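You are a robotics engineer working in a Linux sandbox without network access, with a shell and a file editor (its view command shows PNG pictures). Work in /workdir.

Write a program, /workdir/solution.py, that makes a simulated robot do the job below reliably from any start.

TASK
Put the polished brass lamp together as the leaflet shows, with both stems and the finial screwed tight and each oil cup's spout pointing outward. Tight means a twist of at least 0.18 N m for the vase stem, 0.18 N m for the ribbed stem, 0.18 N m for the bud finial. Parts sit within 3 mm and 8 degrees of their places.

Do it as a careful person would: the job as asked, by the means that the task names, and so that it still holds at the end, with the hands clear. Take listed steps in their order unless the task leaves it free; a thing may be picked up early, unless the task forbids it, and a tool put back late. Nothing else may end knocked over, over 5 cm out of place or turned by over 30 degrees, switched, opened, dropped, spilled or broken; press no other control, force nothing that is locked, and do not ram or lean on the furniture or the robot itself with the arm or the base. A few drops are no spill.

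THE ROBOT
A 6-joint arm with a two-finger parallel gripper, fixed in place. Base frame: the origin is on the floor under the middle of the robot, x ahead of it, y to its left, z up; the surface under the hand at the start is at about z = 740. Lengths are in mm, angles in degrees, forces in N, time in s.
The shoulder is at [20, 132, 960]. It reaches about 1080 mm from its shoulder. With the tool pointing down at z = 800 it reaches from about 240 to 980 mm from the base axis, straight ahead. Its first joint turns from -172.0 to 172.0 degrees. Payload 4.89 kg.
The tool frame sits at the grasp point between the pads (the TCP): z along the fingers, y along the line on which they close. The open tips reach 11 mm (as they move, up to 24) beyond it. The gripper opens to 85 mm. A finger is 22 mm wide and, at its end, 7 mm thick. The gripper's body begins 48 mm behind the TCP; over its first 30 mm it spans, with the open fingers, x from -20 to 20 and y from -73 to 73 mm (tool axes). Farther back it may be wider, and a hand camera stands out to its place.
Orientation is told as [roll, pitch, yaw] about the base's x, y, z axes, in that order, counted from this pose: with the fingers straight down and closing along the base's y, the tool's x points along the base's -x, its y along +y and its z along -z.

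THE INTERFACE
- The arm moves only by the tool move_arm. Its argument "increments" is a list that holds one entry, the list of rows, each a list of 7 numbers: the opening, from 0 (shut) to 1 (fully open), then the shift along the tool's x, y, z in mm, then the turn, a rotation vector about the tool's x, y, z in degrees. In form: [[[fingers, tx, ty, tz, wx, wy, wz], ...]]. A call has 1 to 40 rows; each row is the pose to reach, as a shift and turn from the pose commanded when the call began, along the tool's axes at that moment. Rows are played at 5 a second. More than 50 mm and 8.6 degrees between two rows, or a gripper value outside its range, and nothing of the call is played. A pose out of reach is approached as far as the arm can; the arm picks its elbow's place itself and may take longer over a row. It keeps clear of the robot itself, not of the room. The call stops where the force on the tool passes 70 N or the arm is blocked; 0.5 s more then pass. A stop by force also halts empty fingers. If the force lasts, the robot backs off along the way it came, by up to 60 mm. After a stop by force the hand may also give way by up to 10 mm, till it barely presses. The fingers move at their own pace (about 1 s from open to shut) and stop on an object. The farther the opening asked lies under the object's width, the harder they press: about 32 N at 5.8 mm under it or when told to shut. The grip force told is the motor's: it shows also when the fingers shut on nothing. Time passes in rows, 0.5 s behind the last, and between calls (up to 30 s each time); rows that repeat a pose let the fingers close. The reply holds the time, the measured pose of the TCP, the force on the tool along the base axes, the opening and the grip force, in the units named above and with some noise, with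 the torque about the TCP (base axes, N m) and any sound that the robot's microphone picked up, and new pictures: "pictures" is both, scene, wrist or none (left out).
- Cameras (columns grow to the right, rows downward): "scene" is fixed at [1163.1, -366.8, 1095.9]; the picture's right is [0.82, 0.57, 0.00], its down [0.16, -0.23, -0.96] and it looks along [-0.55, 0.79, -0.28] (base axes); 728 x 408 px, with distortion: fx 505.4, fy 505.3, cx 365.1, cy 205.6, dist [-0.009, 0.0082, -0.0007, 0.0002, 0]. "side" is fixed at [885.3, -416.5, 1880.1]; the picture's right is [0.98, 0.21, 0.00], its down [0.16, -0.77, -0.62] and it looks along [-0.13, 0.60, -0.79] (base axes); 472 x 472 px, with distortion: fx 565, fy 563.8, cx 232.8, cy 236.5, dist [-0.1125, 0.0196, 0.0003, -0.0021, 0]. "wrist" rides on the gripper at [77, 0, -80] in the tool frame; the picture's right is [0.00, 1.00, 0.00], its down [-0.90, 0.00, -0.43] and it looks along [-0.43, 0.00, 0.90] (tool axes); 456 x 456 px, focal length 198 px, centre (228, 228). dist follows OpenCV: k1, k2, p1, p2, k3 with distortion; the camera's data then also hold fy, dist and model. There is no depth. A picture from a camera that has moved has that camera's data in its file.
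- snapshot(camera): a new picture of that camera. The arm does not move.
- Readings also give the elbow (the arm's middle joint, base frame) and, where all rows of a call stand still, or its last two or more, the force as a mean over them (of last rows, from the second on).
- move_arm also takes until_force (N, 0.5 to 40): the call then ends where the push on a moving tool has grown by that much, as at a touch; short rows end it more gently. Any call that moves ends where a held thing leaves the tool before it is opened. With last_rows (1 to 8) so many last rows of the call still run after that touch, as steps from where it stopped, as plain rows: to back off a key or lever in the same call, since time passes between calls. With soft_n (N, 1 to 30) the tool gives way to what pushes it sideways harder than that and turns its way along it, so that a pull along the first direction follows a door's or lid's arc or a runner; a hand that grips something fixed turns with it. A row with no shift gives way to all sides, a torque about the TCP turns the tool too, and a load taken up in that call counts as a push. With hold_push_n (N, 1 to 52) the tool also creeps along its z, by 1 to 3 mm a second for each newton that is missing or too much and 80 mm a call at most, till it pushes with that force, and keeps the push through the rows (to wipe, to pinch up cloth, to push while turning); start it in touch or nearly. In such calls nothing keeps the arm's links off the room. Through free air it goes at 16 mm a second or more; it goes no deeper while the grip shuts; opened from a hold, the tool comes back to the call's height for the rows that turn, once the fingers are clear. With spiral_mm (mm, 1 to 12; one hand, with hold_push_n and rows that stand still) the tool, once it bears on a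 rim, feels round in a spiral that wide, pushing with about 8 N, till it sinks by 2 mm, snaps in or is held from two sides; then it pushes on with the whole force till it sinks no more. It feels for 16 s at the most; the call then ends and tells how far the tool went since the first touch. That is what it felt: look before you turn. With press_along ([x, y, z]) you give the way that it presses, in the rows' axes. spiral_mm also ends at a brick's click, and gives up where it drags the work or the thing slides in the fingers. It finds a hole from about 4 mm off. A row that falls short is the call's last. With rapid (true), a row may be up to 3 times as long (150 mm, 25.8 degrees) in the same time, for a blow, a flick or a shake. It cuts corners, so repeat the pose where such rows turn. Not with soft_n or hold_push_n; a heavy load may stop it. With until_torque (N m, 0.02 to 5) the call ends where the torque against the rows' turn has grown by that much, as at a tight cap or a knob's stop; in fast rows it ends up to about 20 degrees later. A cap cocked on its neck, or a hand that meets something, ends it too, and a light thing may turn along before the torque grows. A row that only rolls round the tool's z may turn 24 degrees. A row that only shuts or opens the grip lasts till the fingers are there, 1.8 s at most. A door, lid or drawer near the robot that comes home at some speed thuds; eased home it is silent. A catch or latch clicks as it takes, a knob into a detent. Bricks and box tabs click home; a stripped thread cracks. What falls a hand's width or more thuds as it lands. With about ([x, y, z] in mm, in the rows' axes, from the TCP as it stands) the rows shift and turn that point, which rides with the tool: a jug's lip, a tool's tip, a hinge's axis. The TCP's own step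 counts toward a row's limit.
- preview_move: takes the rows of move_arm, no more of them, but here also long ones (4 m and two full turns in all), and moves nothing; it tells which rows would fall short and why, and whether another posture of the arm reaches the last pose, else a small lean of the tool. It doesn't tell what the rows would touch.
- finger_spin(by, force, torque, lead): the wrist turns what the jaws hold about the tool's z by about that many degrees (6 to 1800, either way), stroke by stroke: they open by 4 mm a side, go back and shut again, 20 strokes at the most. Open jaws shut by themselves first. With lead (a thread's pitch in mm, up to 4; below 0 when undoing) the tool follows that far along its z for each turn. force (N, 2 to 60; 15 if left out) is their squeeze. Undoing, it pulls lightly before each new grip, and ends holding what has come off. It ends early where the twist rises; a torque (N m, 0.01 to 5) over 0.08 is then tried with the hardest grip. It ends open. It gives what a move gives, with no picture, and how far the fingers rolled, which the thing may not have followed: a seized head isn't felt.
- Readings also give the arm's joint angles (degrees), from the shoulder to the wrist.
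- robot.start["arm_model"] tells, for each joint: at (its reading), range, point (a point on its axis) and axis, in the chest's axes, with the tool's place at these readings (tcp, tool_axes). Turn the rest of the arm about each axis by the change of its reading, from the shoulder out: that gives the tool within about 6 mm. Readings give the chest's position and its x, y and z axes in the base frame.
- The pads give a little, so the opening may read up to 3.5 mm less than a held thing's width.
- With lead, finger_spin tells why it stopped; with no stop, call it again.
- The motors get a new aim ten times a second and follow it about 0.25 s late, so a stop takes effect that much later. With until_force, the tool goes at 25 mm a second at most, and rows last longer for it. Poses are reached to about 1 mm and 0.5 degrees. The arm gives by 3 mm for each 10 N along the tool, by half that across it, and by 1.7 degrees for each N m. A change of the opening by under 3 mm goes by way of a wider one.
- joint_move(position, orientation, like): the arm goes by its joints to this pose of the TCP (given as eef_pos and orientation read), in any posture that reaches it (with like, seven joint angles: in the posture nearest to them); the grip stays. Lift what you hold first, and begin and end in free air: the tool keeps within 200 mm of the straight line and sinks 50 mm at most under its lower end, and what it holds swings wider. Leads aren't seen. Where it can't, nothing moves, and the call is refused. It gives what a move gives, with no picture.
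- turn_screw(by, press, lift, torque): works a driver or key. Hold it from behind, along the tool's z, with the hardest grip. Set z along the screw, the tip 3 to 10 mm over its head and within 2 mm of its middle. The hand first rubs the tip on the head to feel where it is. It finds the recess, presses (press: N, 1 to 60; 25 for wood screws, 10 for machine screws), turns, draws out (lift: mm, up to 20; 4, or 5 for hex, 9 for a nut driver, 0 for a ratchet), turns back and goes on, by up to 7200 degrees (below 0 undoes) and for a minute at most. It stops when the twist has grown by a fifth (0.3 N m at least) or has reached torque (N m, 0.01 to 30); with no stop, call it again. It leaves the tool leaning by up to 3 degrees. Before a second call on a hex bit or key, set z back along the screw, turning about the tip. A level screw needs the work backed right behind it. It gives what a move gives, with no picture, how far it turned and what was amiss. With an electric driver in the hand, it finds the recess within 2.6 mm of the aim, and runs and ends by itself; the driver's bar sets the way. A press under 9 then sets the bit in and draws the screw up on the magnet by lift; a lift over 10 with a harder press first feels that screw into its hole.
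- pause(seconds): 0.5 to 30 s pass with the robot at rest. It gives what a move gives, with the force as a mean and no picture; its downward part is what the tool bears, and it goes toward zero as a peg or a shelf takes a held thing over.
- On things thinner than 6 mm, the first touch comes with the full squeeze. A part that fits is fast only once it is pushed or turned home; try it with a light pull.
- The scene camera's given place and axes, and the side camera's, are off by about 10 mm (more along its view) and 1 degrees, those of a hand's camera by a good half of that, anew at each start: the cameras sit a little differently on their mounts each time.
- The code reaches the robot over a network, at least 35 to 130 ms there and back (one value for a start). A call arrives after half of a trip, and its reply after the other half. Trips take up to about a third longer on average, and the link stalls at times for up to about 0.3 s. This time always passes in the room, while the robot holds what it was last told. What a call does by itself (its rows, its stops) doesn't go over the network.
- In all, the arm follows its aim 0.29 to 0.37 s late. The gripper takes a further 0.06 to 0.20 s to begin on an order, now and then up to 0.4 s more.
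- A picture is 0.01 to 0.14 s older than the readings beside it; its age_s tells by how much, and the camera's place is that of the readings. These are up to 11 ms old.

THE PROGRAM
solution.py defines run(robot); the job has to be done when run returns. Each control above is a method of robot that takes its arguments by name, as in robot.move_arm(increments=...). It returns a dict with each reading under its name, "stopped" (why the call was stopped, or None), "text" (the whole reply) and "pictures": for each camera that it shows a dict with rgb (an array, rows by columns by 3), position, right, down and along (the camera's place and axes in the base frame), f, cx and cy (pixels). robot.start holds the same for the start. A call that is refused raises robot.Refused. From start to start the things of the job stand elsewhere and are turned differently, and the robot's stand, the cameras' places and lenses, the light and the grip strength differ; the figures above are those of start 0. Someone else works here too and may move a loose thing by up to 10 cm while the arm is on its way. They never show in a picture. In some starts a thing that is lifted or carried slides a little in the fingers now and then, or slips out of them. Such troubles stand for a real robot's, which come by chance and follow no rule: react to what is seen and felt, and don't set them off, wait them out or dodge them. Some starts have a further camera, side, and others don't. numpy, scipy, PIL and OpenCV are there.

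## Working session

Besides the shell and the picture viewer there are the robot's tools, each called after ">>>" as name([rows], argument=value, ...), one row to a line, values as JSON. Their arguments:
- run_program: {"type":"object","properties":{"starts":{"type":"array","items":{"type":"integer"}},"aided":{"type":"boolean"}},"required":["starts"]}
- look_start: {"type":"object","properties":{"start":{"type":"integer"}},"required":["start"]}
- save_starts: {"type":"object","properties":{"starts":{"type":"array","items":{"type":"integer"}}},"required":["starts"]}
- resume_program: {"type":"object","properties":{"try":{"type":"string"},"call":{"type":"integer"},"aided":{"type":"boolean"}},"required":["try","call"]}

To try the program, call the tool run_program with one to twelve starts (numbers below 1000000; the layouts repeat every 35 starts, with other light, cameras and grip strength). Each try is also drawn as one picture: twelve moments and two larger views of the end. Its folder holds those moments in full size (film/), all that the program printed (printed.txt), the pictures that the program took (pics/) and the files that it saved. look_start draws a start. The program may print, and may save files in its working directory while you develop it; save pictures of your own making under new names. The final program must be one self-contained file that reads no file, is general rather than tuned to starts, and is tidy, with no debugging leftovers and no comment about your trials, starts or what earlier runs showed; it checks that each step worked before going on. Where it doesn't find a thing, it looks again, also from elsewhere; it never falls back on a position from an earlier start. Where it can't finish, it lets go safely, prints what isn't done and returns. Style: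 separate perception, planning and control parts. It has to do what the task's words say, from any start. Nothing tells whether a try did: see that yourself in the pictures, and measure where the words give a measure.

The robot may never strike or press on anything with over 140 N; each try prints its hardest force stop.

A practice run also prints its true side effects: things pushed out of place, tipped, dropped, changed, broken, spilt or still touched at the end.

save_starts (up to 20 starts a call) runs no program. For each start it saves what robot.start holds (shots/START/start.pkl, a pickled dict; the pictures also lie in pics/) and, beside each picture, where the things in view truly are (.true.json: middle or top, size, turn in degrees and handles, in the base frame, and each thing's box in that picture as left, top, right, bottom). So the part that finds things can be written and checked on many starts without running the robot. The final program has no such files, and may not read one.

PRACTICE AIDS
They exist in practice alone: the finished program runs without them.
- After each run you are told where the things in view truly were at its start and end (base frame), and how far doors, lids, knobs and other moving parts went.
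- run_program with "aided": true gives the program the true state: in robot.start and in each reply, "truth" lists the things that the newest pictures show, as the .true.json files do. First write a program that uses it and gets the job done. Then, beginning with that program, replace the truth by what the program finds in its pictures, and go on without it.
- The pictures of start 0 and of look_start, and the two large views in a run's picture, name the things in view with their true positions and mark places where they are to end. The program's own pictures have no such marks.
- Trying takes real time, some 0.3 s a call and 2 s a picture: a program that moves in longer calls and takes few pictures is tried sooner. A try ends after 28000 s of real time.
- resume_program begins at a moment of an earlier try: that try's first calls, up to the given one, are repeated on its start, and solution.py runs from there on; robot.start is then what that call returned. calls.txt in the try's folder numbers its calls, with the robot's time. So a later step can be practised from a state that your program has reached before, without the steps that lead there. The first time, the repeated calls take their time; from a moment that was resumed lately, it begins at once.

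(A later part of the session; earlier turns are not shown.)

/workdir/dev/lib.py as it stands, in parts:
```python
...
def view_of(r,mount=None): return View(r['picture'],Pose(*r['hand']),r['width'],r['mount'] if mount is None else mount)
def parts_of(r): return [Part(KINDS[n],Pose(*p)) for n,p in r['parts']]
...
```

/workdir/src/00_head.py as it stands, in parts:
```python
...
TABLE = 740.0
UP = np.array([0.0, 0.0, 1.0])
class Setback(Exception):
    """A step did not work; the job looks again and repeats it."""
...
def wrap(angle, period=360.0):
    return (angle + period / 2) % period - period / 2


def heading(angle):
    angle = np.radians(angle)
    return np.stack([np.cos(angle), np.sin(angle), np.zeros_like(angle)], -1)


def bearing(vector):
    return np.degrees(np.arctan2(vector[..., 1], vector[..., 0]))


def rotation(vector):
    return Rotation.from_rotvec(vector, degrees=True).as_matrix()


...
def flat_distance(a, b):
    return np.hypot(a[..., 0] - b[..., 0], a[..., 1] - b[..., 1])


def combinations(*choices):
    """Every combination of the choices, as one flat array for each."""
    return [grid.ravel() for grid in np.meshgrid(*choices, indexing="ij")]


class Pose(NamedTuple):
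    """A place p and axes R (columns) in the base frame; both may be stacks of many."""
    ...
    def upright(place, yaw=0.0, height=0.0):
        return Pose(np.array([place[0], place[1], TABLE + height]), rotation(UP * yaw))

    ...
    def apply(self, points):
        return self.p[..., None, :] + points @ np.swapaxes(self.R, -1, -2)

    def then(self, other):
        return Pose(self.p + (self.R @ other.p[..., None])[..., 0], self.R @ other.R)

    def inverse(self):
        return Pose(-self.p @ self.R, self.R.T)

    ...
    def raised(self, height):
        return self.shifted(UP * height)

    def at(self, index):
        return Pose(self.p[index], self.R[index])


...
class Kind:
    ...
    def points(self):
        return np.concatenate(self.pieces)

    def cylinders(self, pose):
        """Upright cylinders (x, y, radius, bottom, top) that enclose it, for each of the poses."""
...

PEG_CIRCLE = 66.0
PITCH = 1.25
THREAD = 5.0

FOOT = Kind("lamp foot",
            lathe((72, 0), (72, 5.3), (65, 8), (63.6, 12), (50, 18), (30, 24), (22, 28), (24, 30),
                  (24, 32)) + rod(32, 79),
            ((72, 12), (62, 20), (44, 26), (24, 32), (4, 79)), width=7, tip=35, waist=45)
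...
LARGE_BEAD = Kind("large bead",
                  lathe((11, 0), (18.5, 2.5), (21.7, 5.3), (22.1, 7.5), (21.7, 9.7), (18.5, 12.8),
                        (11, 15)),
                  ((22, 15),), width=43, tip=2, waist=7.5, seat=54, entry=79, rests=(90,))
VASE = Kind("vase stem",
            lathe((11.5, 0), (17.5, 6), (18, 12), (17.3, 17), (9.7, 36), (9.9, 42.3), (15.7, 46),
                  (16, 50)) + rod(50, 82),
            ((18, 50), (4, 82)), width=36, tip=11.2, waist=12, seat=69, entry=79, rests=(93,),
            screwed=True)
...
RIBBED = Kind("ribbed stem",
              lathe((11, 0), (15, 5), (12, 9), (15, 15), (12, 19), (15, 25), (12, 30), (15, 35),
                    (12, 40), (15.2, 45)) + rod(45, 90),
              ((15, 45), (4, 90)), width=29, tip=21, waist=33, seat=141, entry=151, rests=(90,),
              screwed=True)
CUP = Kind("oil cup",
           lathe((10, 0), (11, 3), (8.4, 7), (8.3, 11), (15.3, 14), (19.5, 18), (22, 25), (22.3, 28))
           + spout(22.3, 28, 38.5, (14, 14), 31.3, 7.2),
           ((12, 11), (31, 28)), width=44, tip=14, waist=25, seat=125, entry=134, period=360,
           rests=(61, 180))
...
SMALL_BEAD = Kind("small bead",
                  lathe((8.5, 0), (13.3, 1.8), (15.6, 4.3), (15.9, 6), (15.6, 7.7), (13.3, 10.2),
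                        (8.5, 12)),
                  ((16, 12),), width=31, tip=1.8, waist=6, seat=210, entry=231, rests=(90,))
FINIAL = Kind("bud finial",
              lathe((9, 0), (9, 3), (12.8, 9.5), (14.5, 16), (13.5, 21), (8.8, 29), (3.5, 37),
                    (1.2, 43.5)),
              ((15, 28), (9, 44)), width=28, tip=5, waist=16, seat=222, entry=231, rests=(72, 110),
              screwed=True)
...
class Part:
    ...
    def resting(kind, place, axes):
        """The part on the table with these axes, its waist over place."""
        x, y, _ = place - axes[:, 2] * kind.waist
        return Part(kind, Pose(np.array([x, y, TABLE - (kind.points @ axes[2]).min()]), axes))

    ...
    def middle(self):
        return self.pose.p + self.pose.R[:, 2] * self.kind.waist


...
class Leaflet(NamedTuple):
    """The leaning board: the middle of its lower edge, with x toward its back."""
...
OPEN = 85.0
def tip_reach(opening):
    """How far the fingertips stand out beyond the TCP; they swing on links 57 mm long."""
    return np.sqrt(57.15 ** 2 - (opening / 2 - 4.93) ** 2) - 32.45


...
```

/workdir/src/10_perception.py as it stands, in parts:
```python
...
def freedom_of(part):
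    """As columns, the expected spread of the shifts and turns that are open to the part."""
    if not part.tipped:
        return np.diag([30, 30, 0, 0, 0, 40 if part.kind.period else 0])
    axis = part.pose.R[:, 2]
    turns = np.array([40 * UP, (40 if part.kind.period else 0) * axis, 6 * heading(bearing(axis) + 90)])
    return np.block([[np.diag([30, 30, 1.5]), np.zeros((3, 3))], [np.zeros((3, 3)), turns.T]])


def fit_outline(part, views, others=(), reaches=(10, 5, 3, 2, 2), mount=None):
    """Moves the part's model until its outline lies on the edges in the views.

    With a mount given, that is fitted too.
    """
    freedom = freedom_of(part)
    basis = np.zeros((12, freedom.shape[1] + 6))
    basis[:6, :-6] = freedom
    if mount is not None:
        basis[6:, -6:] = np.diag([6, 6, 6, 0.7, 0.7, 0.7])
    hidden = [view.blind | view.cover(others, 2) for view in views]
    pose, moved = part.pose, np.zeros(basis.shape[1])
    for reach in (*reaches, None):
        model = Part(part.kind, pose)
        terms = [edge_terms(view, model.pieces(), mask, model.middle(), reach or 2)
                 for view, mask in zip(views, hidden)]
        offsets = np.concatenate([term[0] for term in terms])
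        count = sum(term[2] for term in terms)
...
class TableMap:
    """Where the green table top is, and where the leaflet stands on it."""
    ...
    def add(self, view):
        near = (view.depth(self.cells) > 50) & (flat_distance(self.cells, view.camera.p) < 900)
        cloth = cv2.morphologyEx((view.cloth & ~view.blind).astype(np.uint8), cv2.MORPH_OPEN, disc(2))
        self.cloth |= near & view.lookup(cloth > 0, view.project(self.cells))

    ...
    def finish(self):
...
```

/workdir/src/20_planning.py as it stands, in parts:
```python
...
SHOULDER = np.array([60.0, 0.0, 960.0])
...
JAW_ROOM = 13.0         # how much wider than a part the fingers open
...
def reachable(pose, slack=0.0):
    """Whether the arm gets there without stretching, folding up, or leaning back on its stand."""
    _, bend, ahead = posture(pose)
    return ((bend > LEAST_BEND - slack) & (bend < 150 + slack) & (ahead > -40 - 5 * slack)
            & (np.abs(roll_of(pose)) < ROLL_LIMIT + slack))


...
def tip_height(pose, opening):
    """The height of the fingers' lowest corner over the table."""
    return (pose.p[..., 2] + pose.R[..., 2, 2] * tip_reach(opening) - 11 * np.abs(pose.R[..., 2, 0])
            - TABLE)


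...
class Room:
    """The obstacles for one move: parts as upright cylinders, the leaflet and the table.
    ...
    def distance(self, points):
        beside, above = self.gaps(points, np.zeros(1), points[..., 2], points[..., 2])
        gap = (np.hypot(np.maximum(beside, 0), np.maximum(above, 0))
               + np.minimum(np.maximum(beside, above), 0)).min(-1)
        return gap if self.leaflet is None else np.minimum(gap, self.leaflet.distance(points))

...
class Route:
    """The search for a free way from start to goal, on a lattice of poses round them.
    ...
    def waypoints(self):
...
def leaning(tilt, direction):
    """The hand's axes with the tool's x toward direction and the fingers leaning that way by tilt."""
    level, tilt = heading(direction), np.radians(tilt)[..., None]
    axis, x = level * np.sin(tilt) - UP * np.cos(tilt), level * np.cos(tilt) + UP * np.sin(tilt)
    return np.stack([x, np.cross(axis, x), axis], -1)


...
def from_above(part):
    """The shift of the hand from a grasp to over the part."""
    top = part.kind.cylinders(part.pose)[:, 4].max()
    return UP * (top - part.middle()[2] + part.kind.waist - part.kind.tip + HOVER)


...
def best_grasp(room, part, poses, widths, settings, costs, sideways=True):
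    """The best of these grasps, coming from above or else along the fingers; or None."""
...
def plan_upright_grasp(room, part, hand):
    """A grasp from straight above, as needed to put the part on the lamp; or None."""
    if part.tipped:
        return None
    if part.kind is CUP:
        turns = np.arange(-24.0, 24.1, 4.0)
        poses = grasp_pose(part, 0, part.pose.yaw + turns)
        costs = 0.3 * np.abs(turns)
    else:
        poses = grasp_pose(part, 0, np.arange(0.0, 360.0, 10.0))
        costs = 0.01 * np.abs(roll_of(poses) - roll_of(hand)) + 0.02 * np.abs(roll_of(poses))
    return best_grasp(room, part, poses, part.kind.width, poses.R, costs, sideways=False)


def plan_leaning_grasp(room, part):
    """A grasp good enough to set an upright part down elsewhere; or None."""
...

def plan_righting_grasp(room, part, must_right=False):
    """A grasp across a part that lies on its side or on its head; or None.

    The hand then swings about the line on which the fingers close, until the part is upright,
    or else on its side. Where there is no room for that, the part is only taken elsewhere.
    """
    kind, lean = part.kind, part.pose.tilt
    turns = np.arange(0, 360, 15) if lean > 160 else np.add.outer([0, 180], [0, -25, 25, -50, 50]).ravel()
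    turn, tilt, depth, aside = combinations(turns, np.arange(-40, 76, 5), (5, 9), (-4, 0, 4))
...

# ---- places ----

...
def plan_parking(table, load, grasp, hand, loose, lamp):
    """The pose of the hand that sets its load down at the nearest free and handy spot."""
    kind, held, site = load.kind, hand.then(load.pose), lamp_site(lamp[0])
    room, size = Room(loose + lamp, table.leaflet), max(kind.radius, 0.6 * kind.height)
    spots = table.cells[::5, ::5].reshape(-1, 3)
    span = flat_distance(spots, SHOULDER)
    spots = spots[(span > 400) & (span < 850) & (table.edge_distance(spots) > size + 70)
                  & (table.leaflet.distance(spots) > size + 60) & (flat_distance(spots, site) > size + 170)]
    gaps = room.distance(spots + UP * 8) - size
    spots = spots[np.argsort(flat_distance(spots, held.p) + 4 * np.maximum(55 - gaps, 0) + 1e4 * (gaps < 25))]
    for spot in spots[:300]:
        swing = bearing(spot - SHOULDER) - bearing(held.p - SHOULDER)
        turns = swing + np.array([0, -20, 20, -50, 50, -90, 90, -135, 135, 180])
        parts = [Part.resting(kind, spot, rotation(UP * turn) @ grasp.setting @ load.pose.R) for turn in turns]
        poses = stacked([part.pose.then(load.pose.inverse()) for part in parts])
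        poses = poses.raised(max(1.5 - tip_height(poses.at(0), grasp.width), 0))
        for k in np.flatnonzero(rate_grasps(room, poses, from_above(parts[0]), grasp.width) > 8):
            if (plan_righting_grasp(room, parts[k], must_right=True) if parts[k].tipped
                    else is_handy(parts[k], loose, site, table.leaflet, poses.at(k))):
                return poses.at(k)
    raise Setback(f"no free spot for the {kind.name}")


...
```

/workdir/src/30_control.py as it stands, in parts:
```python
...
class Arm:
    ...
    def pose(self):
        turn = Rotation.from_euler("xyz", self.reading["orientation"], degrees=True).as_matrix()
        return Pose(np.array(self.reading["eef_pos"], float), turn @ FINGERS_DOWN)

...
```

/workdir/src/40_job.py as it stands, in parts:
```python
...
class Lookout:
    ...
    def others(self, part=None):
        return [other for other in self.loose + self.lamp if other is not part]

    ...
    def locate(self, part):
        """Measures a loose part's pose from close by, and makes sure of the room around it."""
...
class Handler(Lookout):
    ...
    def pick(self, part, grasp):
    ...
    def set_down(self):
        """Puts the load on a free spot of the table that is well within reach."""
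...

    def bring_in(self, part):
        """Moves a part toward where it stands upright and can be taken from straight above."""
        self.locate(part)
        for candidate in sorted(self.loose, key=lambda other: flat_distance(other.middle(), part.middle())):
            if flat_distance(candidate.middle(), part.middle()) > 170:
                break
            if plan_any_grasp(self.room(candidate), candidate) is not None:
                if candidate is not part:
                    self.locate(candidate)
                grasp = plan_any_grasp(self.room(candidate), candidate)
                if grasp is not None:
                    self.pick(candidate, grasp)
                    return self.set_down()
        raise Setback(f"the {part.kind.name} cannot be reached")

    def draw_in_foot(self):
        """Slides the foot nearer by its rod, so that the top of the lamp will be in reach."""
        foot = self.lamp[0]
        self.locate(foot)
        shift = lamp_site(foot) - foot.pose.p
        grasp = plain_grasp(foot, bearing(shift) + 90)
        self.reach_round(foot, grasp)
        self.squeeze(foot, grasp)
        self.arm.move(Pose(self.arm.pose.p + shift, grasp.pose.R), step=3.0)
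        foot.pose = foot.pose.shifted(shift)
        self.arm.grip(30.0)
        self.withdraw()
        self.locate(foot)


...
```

```bash
cd /workdir && cut -c1-190 runs/018_start3/printed.txt | sed -n '17,85p'
```

```text
[91.3] located lamp foot [643.84 512.62 740.  ] support 1.00/560 err [0.84 0.62 0.  ]
===== oil cup 50 5
[94.3] located oil cup [587.21 151.89 740.  ] support 0.94/165 err [0.46 1.42 0.  ] yaw 0.8
[105.9]   grip w 43.5/44 F 36.7 tilt 0>0 gap 43.5 roll -160 hover support 0.88/176 [-0.33  0.08  0.  ]
   lies [([543.0, 183.0, 754.0], 180)]
[147.4]   lamp True support 0.98/364 fit [ 0.56 -0.59  0.  ] 0.0 err [0.84 0.62 0.  ]
[152.1] survey done, 32 pictures, leaflet [807.02 622.12 740.  ] 43
     oil cup [547.26 183.13 767.15] err [ 1.21  1.59 -1.16] tilt 175 true 180
[163.4] located oil cup [546.88 182.66 770.98] support 0.77/513 err [0.31 1.35 2.82] tilt 177 true 180
[166.4] located oil cup [606.73 313.63 740.  ] support 1.00/165 err [0.81 0.53 0.  ] yaw 0.3
[184.6]   grip w 43.7/44 F 36.6 tilt 0>0 gap 43.5 roll -162 hover support 0.96/178 [-0.24  0.08  0.  ]
      [191.9] move_arm [600.2, 300.2, 776.8] w 43.7 F [0.0, -0.3, -0.5] stopped in row 15: the force on the tool changed by as much as was asked
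[195.1]   set down [599.83 300.14 740.  ] err [-0.06 -0.03  0.  ] yaw 0.3
[205.3] located oil cup [549.08 182.22 771.28] support 0.77/506 err [1.33 0.96 3.47] tilt 178 true 180
[208.6] located oil cup [601.36 300.71 740.  ] support 1.00/158 err [1.47 0.54 0.  ] yaw -0.0
[223.0]   grip w 43.1/44 F 35.6 tilt 0>0 gap 43.5 roll -163 hover support 0.99/174 [-1.61 -0.06  0.  ]
      [230.4] move_arm [599.9, 299.7, 775.9] w 43.1 F [0.1, -0.4, -1.0] stopped in row 15: the force on the tool changed by as much as was asked
[233.9]   set down [599.94 299.61 740.  ] err [ 1.05 -0.56  0.  ] yaw -0.0
[243.1] located oil cup [547.75 183.04 771.11] support 0.74/525 err [0.81 1.49 3.02] tilt 179 true 180
[246.3] located oil cup [600.12 301.02 740.  ] support 1.00/159 err [1.23 0.85 0.  ] yaw -0.1
[258.4]   grip w 43.1/44 F 36.2 tilt 0>0 gap 43.5 roll -163 hover support 0.99/172 [-1.72 -0.68  0.  ]
      [265.7] move_arm [600.2, 299.6, 776.7] w 43.1 F [0.5, -0.4, 0.4] stopped in row 15: the force on the tool changed by as much as was asked
[269.0]   set down [600.72 299.6  740.  ] err [1.83 0.43 0.  ] yaw -0.1
[279.6] located oil cup [548.98 181.97 770.74] support 0.82/497 err [1.27 0.8  2.93] tilt 178 true 180
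[282.7] located oil cup [600.91 300.21 740.  ] support 1.00/158 err [2.02 1.04 0.  ] yaw -0.5
[295.9]   grip w 43.2/44 F 36.9 tilt 0>0 gap 43.5 roll -163 hover support 0.99/177 [-1.75 -0.    0.  ]
      [303.4] move_arm [600.3, 300.1, 776.1] w 43.2 F [-0.4, -0.3, 0.1] stopped in row 15: the force on the tool changed by as much as was asked
[306.9]   set down [600.43 300.16 740.  ] err [ 1.54 -0.01  0.  ] yaw -0.5
[321.2] located oil cup [547.23 181.52 770.54] support 0.75/532 err [0.27 0.46 2.51] tilt 178 true 180
[324.4] located oil cup [599.3  300.06 740.  ] support 0.99/162 err [ 0.41 -0.11  0.  ] yaw -0.4
[341.8]   grip w 43.4/44 F 36.1 tilt 0>0 gap 43.5 roll -163 hover support 0.98/175 [-0.64  0.63  0.  ]
      [349.2] move_arm [600.0, 300.6, 776.2] w 43.4 F [0.3, 0.2, -0.7] stopped in row 15: the force on the tool changed by as much as was asked
[352.4]   set down [599.8  300.54 740.  ] err [-0.06  0.29  0.  ] yaw 0.6
[367.0] located oil cup [547.05 181.67 770.45] support 0.82/539 err [0.16 0.49 2.39] tilt 179 true 180
[370.1] located oil cup [600.2  300.41 740.  ] support 1.00/158 err [0.34 0.17 0.  ] yaw 0.4
[387.3]   grip w 43.3/44 F 36.8 tilt 0>0 gap 43.5 roll -163 hover support 0.95/173 [-0.53  0.68  0.  ]
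      [394.9] move_arm [601.0, 300.1, 776.3] w 43.3 F [0.3, -0.6, -0.7] stopped in row 15: the force on the tool changed by as much as was asked
[398.1]   set down [600.62 300.17 740.  ] err [-0.24 -0.07  0.  ] yaw 0.0
[407.3] located oil cup [547.72 183.13 771.44] support 0.71/521 err [0.71 1.52 3.36] tilt 179 true 180
[410.5] located oil cup [602.03 301.02 740.  ] support 1.00/159 err [1.17 0.78 0.  ] yaw 0.0
[424.0]   grip w 43.2/44 F 36.4 tilt 0>0 gap 43.5 roll -163 hover support 0.99/174 [-1.97 -0.12  0.  ]
      [431.4] move_arm [600.1, 300.3, 776.2] w 43.2 F [-0.5, -0.2, 0.3] stopped in row 15: the force on the tool changed by as much as was asked
[434.8]   set down [600.41 300.39 740.  ] err [1.58 0.07 0.  ] yaw 0.7
[445.2] located oil cup [548.62 182.1  771.38] support 0.77/503 err [1.06 0.92 3.52] tilt 178 true 180
[448.4] located oil cup [600.53 300.82 740.  ] support 1.00/159 err [1.7  0.51 0.  ] yaw 0.0
[465.1]   grip w 43.3/44 F 36.1 tilt 0>0 gap 43.5 roll -163 hover support 1.00/176 [-1.65  0.23  0.  ]
      [472.9] move_arm [600.1, 299.8, 776.6] w 43.3 F [0.0, 1.0, 1.1] stopped in row 15: the force on the tool changed by as much as was asked
[475.9]   set down [600.13 299.8  740.  ] err [1.3  0.49 0.  ] yaw 0.0
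[486.1] located oil cup [549.02 182.25 771.12] support 0.83/508 err [1.28 1.04 3.32] tilt 178 true 180
[489.3] located oil cup [599.88 299.88 740.  ] support 0.99/160 err [1.05 0.56 0.  ] yaw -0.2
[501.9]   grip w 43.4/44 F 36.3 tilt 0>0 gap 43.5 roll -163 hover support 0.98/173 [-1.55  0.19  0.  ]
      [509.3] move_arm [600.0, 298.7, 776.2] w 43.4 F [-0.2, -1.0, 0.7] stopped in row 15: the force on the tool changed by as much as was asked
[512.7]   set down [600.08 298.51 740.  ] err [1.25 0.2  0.  ] yaw -0.2
[527.0] located oil cup [547.16 181.9  770.45] support 0.85/521 err [0.25 0.63 2.38] tilt 179 true 180
[530.1] located oil cup [599.01 298.81 740.  ] support 1.00/159 err [0.18 0.49 0.  ] yaw -0.3
[549.0]   grip w 43.4/44 F 36.1 tilt 0>0 gap 43.5 roll -164 hover support 0.97/176 [-0.73  0.59  0.  ]
      [556.3] move_arm [599.2, 299.6, 775.9] w 43.4 F [0.4, 0.1, 0.2] stopped in row 15: the force on the tool changed by as much as was asked
[559.8]   set down [599.41 299.6  740.  ] err [0.58 0.29 0.  ] yaw -0.3
=== NOT settled
   now err [0.06 1.3  0.  ] yaw 1.4
   now err [1.32 1.42 0.  ] yaw 1.2
   now err [0.24 0.71 0.  ] yaw 1.3
   now err [0.25 0.63 2.38] tilt 179 true 180
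   now err [0.58 0.29 0.  ] yaw -0.3
===== vase stem 50 5
[565.3] located vase stem [235.93 663.23 740.  ] support 1.00/136 err [-0.07  0.23  0.  ]
[586.3]   grip w 35.6/36 F 36.2 tilt 0>0 gap 40.1 roll -6 hover support 0.76/200 [0.93 1.05 0.  ]
   lies [([289.0, 716.0, 757.0], 93)]
[623.4]   lamp True support 0.99/368 fit [ 0.45 -0.59  0.  ] 0.0 err [0.84 0.62 0.  ]
```

```bash
cd /workdir && cut -c1-190 runs/018_start3/printed.txt | sed -n '86,94p'; cat > tmp/t5.py <<'EOF'
exec(open('/workdir/dev/lib.py').read())
import time
leaf=Leaflet(Pose.upright(np.array([2807.02,622.12]),43)); room=Room([],leaf)
for kind in (CUP,VASE,RIBBED,FINIAL,SMALL_BEAD,LARGE_BEAD):
  for tilt in kind.rests:
    for span in (450,700,850,980):
        line=[]; t0=time.time()
        for d in range(0,360,30):
            part=Part.resting(kind,SHOULDER+heading(20.)*span,rotation(UP*(20+d))@rotation([0,tilt,0])@rotation(UP*80))
            g=plan_righting_grasp(room,part)
            lean=lambda R: round(float(np.degrees(np.arcsin(R[2,0]))))
            line.append('-' if g is None else f"{lean(g.pose.R)}>{lean(g.setting)}")
        print(kind.name,tilt,span,' '.join(line),round(time.time()-t0,1))
EOF
python tmp/t5.py
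```

```text
[630.3] survey done, 83 pictures, leaflet [807.02 622.12 740.  ] 43
     oil cup [599.41 299.6  740.  ] err [0.58 0.29 0.  ] yaw -0.3
     vase stem [257.34 690.78 759.15] err [ 0.38  0.19 -0.83] tilt 94 true 93
[643.0] located oil cup [546.81 182.43 770.74] support 0.81/491 err [0.21 1.12 2.59] tilt 178 true 180
[645.9] located oil cup [599.59 299.69 740.  ] support 1.00/164 err [0.76 0.38 0.  ] yaw -0.2
[665.5]   grip w 43.2/44 F 36.3 tilt 0>0 gap 43.5 roll -163 hover support 0.97/173 [-0.61  0.3   0.  ]
      [673.0] move_arm [599.9, 299.0, 776.6] w 43.2 F [0.5, -0.6, 1.6] stopped in row 16: the force on the tool changed by as much as was asked
[676.1]   set down [599.79 299.02 740.  ] err [-0.01 -0.37  0.  ] yaw 0.8
[690.4] located oil cup [546.93 181.67 770.45] support 0.81/536 err [0.06 0.48 2.38] tilt 178 true 180
oil cup 61 450 -15>46 -15>46 -15>46 -15>46 -15>46 -15>46 -15>46 -15>46 -15>46 -15>46 -15>46 45>-16 0.3
oil cup 61 700 40>-21 -15>46 -15>46 -15>46 -15>46 -15>46 -15>46 -15>46 -15>46 -15>46 -15>46 -15>46 0.3
oil cup 61 850 -15>-15 -10>51 -15>46 -15>46 -15>46 -15>46 -15>46 -15>46 -15>46 -15>46 -15>46 -10>51 0.2
oil cup 61 980 -20>-20 25>25 50>50 50>50 50>-11 45>-16 -20>41 45>-16 50>-11 50>50 50>50 25>25 0.2
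oil cup 180 450 - - - - - - - - - - - - 0.2
oil cup 180 700 - - - - - - - - - - - - 0.1
oil cup 180 850 - - - - - - - - - - - - 0.1
oil cup 180 980 - - - - - - - - - - - - 0.1
vase stem 93 450 -25>68 -30>63 -30>63 -30>63 -30>63 -30>63 -25>68 -30>63 -30>63 -30>63 -30>63 60>-33 0.3
vase stem 93 700 -15>-15 -30>63 -30>63 -30>63 -30>63 -30>63 -30>63 -30>63 -30>63 -30>63 -30>63 -30>63 0.3
vase stem 93 850 -15>-15 -10>-10 -25>68 -30>63 -30>63 -30>63 -30>63 -30>63 -30>63 -30>63 -15>-15 -10>-10 0.3
vase stem 93 980 -20>-20 25>25 50>50 50>50 -35>58 -30>63 -30>63 -30>63 60>-33 50>50 50>50 25>25 0.2
ribbed stem 90 450 -20>70 -20>70 -20>70 -20>70 -20>70 -20>70 -20>70 -20>70 -20>70 -20>70 -20>70 70>-20 0.2
ribbed stem 90 700 -15>-15 -20>70 -20>70 -20>70 -20>70 -20>70 -20>70 -20>70 -20>70 -20>70 -20>70 -20>70 0.3
ribbed stem 90 850 -15>-15 -10>-10 -20>70 -20>70 -20>70 -20>70 -20>70 -20>70 -20>70 -20>70 -20>70 -10>-10 0.2
ribbed stem 90 980 -20>-20 25>25 35>35 50>50 55>-35 -35>55 -20>70 -35>55 70>-20 50>50 50>50 25>25 0.1
bud finial 72 450 -20>52 -20>52 -20>52 -20>52 -20>52 -20>52 -20>52 -20>52 -20>52 -20>52 -20>52 55>-17 0.2
bud finial 72 700 45>-27 -20>52 -20>52 -20>52 -20>52 -20>52 -20>52 -20>52 -20>52 -20>52 -20>52 -20>52 0.2
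bud finial 72 850 -15>-15 -10>62 -20>52 -20>52 -20>52 -20>52 -20>52 -20>52 -20>52 -20>52 -15>57 -10>62 0.2
bud finial 72 980 -20>-20 20>20 50>50 50>50 55>-17 -20>52 -20>52 -20>52 55>-17 50>50 50>50 20>20 0.2
bud finial 110 450 75>-35 -40>70 -40>70 -40>70 -40>70 -40>70 -15>-15 -15>-15 -40>70 -40>70 -40>70 75>-35 0.2
bud finial 110 700 -15>-15 -40>70 -40>70 -40>70 -40>70 -40>70 -40>70 -40>70 -40>70 -40>70 -40>70 -15>-15 0.2
bud finial 110 850 -15>-15 -10>-10 -15>-15 -40>70 -40>70 -40>70 -40>70 -40>70 -40>70 -40>70 -15>-15 -10>-10 0.2
bud finial 110 980 -20>-20 25>25 50>50 50>50 -40>70 -40>70 -40>70 -40>70 -40>70 50>50 50>50 25>25 0.2
small bead 90 450 75>-15 75>-15 75>-15 75>-15 65>-25 -20>70 -20>70 -20>70 75>-15 75>-15 75>-15 75>-15 0.3
small bead 90 700 -15>-15 -20>70 70>-20 75>-15 -20>70 -20>70 -20>70 -20>70 75>-15 75>-15 70>-20 -20>70 0.3
small bead 90 850 -15>-15 -10>-10 -20>70 75>-15 -20>70 -20>70 -20>70 -20>70 75>-15 -20>70 -20>70 -10>-10 0.2
small bead 90 980 -20>-20 25>25 50>50 50>50 60>-30 -20>70 -20>70 -20>70 70>-20 50>50 50>50 25>25 0.2
large bead 90 450 75>-15 75>-15 75>-15 75>-15 65>-25 -20>70 -20>70 -20>70 75>-15 75>-15 75>-15 75>-15 0.3
large bead 90 700 -15>-15 -20>70 70>-20 75>-15 65>-25 -20>70 -20>70 -20>70 75>-15 75>-15 70>-20 -20>70 0.3
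large bead 90 850 -15>-15 -10>-10 -20>70 75>-15 65>-25 -20>70 -20>70 -20>70 75>-15 -20>70 -20>70 -10>-10 0.3
large bead 90 980 -20>-20 25>25 50>50 50>50 55>-35 60>-30 -20>70 60>-30 70>-20 50>50 50>50 25>25 0.3
```

```bash
cd /workdir && python - <<'EOF'
p='src/20_planning.py'; s=open(p).read()
a=s.index('def plan_righting_grasp('); b=s.index('# ---- places ----')
s=s[:a]+'''def pinching(point, axes, depth, aside, width):
    """The hand with the point that deep between its pads, and that far off their middle."""
    reach = depth - tip_reach(np.minimum(width, OPEN))
    return Pose(point + axes[..., 0] * aside[..., None] + axes[..., 2] * reach[..., None], axes)


def awkwardness(tilt):
    return 0.15 * np.maximum(np.abs(tilt - 18) - 35, 0)


def plan_righting_grasp(room, part, must_right=False):
    """A grasp across a part that lies on its side; or None.

    The hand then swings about the line on which the fingers close, until the part is upright.
    Where there is no room for that, the part is only taken elsewhere.
    """
    kind = part.kind
    side, skew, tilt, depth, aside = combinations((0, 180), (0, -25, 25, -50, 50), np.arange(-40, 76, 5),
                                                  (5, 9), (-4, 0, 4))
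    direction = bearing(part.pose.R[:, 2]) + side + skew
    axes = leaning(tilt, direction)
    across = (part.pose.apply(kind.points[::3]) - part.middle()) @ axes[..., 1].T
    widths = np.where((kind is CUP) | (skew != 0), np.ptp(across, axis=0), kind.width)
    centre = (across.max(0) + across.min(0)) / 2 * (skew == 0)
    poses = pinching(part.middle() + axes[..., 1] * centre[:, None], axes, depth, aside, widths)
    final = tilt + np.where(side, -part.pose.tilt, part.pose.tilt)
    standing = pinching(UP * (TABLE + kind.waist), leaning(final, direction), depth, aside, widths)
    fall = np.maximum(1.5 - tip_height(standing, widths), 0)
    rights = (skew == 0) & (final > -34) & (final < 69) & (fall < (7 if kind.height < 20 else 1))
    costs = (np.where(rights, fall + awkwardness(final), 40 + 0.3 * np.abs(skew)) + awkwardness(tilt)
             + 0.4 * np.abs(aside) + 0.5 * (9 - depth))
    usable = ((tip_height(poses, widths) > 1.5) & (widths < OPEN - JAW_ROOM) & reachable(poses)
              & (rights | (not must_right)))
    settings = leaning(np.where(rights, final, tilt), direction)
    for group in (usable & (skew == 0), usable & (skew != 0)):
        grasp = group.any() and best_grasp(room, part, poses.at(group), widths[group], settings[group],
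                                           costs[group])
        if grasp:
            return grasp
    return None


def plan_turning_grasp(room, part, must_right=False):
    """A grasp on the foot of a cup that lies on its rim, to swing it onto its side; or None."""
    turn, tilt = combinations(np.arange(0.0, 360.0, 10.0), np.arange(-25, 56, 5))
    direction = part.pose.yaw + turn
    poses = pinching(part.pose.p - UP * 2, leaning(tilt, direction), np.array(6.5), np.array(0.0), CUP_FOOT)
    poses = poses.raised(np.maximum(CUP.height - 13 - tip_height(poses, CUP_FOOT), 0)[:, None])
    final = np.where(tilt < 17, np.minimum(tilt + 95, 66), np.maximum(tilt - 95, -33))
    turns = np.abs(final - tilt) >= 80
    costs = np.where(turns, 0.03 * np.abs(wrap(turn + 180 * (tilt > 17))), 40) + 0.1 * np.abs(tilt)
    group = turns | (not must_right)
    settings = leaning(np.where(turns, final, tilt), direction)
    return best_grasp(room, part, poses.at(group), CUP_FOOT, settings[group], costs[group])


def plan_any_grasp(room, part, must_right=False):
    if not part.tipped:
        return plan_leaning_grasp(room, part)
    return (plan_turning_grasp if part.pose.tilt > 150 else plan_righting_grasp)(room, part, must_right)


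'''+s[b:]
s=s.replace('''            if (plan_righting_grasp(room, parts[k], must_right=True) if parts[k].tipped''','''            if (plan_any_grasp(room, parts[k], must_right=True) if parts[k].tipped''')
s=s.replace('''    gaps = room.distance(spots + UP * 8) - size
''','''    gaps = np.minimum.reduce([room.distance(spots + UP * 8) - size,
                              *(flat_distance(spots, part.middle()) - 120 for part in loose if part.tipped)])
''')
s=s.replace('''    top = part.kind.cylinders(part.pose)[:, 4].max()
''','''    top = part.pose.apply(part.kind.points)[:, 2].max()
''')
open(p,'w').write(s)
p='src/00_head.py'; s=open(p).read()
s=s.replace("PEG_CIRCLE = 66.0\n","PEG_CIRCLE = 66.0\nCUP_FOOT = 22.0\n")
open(p,'w').write(s)
p='src/10_perception.py'; s=open(p).read()
s=s.replace("np.diag([30, 30, 1.5])","np.diag([30, 30, 0])")
s=s.replace('''        if mount is not None:
            mount = mount + change[6:]''','''        if part.tipped:
            pose = Part.resting(part.kind, Part(part.kind, pose).middle(), pose.R).pose
        if mount is not None:
            mount = mount + change[6:]''')
open(p,'w').write(s)
p='src/40_job.py'; s=open(p).read()
a=s.index('    def bring_in('); b=s.index('    def draw_in_foot(')
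s=s[:a]+'''    def bring_in(self, part):
        """Moves a part toward where it stands upright and can be taken from straight above."""
        self.locate(part)
        if plan_any_grasp(self.room(part), part) is None:
            part = self.in_the_way(part)
            self.locate(part)
        grasp = plan_any_grasp(self.room(part), part)
        if grasp is None:
            raise Setback(f"the {part.kind.name} cannot be reached")
        self.pick(part, grasp)
        self.set_down()

    def in_the_way(self, part):
        """The nearest of the neighbours that keep the hand from this part."""
        near = [other for other in self.loose
                if other is not part and flat_distance(other.middle(), part.middle()) < 220]
        near = sorted((other for other in near if plan_any_grasp(self.room(other), other)),
                      key=lambda other: flat_distance(other.middle(), part.middle()) - other.kind.radius)
        for count, other in enumerate(near, 1):
            rest = [thing for thing in self.others(part) if thing not in near[:count]]
            if plan_any_grasp(Room(rest, self.table.leaflet), part):
                return other
        raise Setback(f"the {part.kind.name} cannot be reached")

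'''+s[b:]
open(p,'w').write(s)
EOF
cat > tmp/t5.py <<'EOF'
exec(open('/workdir/dev/lib.py').read())
import time
R=pickle.load(open(f'runs/018_start3/views.pkl','rb'))
T=TableMap()
for r in R:
    if 'sweep' in r['stage'] and r['t']<120: T.add(view_of(r,R[-1]['mount']))
T.finish()
parts=parts_of([r for r in R if r['t']>92][0]); lamp=[p for p in parts if p.kind is FOOT]; loose=[p for p in parts if p.kind is not FOOT]
room=Room([],T.leaflet)
lean=lambda R: round(float(np.degrees(np.arcsin(R[2,0]))))
for kind in (CUP,VASE,RIBBED,FINIAL,SMALL_BEAD,LARGE_BEAD):
  for tilt in kind.rests:
    for span in (650,950):
        line=[]; t0=time.time()
        for d in range(0,360,60):
            part=Part.resting(kind,SHOULDER+heading(-5.)*span,rotation(UP*(20+d))@rotation([0,tilt,0])@rotation(UP*80))
            g=plan_any_grasp(room,part)
            if g is None: line.append('-'); continue
            load=Part(kind,g.pose.inverse().then(part.pose))
            try:
                pose=plan_parking(T,load,g,g.pose,loose,lamp); r=f"{flat_distance(pose.p,g.pose.p):.0f}mm,t{pose.then(load.pose).tilt:.0f}"
                r+=f",{len(Route(Room(parts,T.leaflet),g.pose.raised(12),pose.raised(20),g.width,load).waypoints())}"
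            except Setback as e: r=str(e)[:12]
            line.append(f"{lean(g.pose.R)}>{lean(g.setting)}({r})")
        print(kind.name,tilt,span,' '.join(line),round(time.time()-t0,1))
EOF
python tmp/t5.py
```

```text
oil cup 61 650 -15>46(23mm,t0,1) -15>46(33mm,t0,1) -15>46(37mm,t0,1) -15>46(55mm,t0,1) -15>46(21mm,t0,1) -15>46(14mm,t0,1) 1.6
oil cup 61 950 15>15(108mm,t61,2) 30>30(108mm,t61,2) -15>46(109mm,t0,1) -15>46(100mm,t0,2) 30>30(111mm,t61,2) 20>20(107mm,t61,2) 1.6
oil cup 180 650 -15>66(68mm,t99,2) -15>66(61mm,t99,2) -15>66(60mm,t99,2) -15>66(38mm,t99,2) -15>66(49mm,t99,2) -15>66(56mm,t99,2) 1.9
oil cup 180 950 -15>66(115mm,t99,2) -15>66(112mm,t99,2) -15>66(107mm,t99,2) -15>66(107mm,t99,2) -15>66(115mm,t99,2) -15>66(115mm,t99,2) 1.4
vase stem 93 650 -30>63(91mm,t0,2) -30>63(109mm,t0,1) -30>63(117mm,t0,2) -30>63(106mm,t0,2) -30>63(100mm,t0,2) -30>63(80mm,t0,1) 2.3
vase stem 93 950 15>15(104mm,t93,1) 30>30(108mm,t93,1) -30>63(110mm,t0,3) -30>63(101mm,t0,3) 30>30(107mm,t93,1) 20>20(103mm,t93,1) 1.5
ribbed stem 90 650 -35>55(88mm,t0,2) -35>55(109mm,t0,2) -35>55(116mm,t0,2) -35>55(109mm,t0,2) -35>55(100mm,t0,2) -35>55(83mm,t0,2) 1.4
ribbed stem 90 950 15>15(106mm,t90,1) 30>30(115mm,t90,1) -35>55(106mm,t0,2) -35>55(105mm,t0,2) 30>30(111mm,t90,1) 20>20(110mm,t90,1) 1.2
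bud finial 72 650 -20>52(24mm,t0,2) -20>52(38mm,t0,2) -20>52(42mm,t0,2) -20>52(36mm,t0,2) -20>52(21mm,t0,2) -20>52(9mm,t0,2) 1.8
bud finial 72 950 15>15(108mm,t72,1) 20>20(108mm,t72,1) -20>52(108mm,t0,2) -20>52(108mm,t0,2) 20>20(107mm,t72,1) 15>15(107mm,t72,1) 1.3
bud finial 110 650 -15>-15(no free spot) -15>-15(no free spot) -15>-15(no free spot) -15>-15(no free spot) -15>-15(no free spot) -15>-15(no free spot) 88.4
bud finial 110 950 15>15(no free spot) 25>25(no free spot) -15>-15(no free spot) -15>-15(no free spot) 25>25(no free spot) 15>15(no free spot) 76.6
small bead 90 650 -25>65(44mm,t0,2) 75>-15(43mm,t0,1) 60>-30(37mm,t0,2) 60>-30(43mm,t0,2) 75>-15(5mm,t0,2) 60>-30(27mm,t0,2) 1.3
small bead 90 950 15>15(104mm,t90,1) 30>30(108mm,t90,1) 60>-30(95mm,t0,1) 60>-30(91mm,t0,2) 30>30(107mm,t90,1) 20>20(103mm,t90,1) 1.0
large bead 90 650 -25>65(28mm,t0,2) 75>-15(41mm,t0,1) 60>-30(47mm,t0,2) 60>-30(40mm,t0,2) 75>-15(21mm,t0,2) 60>-30(4mm,t0,2) 1.3
large bead 90 950 15>15(104mm,t90,1) 30>30(108mm,t90,1) 60>-30(99mm,t0,1) 60>-30(91mm,t0,2) 30>30(107mm,t90,1) 20>20(103mm,t90,1) 1.1
```

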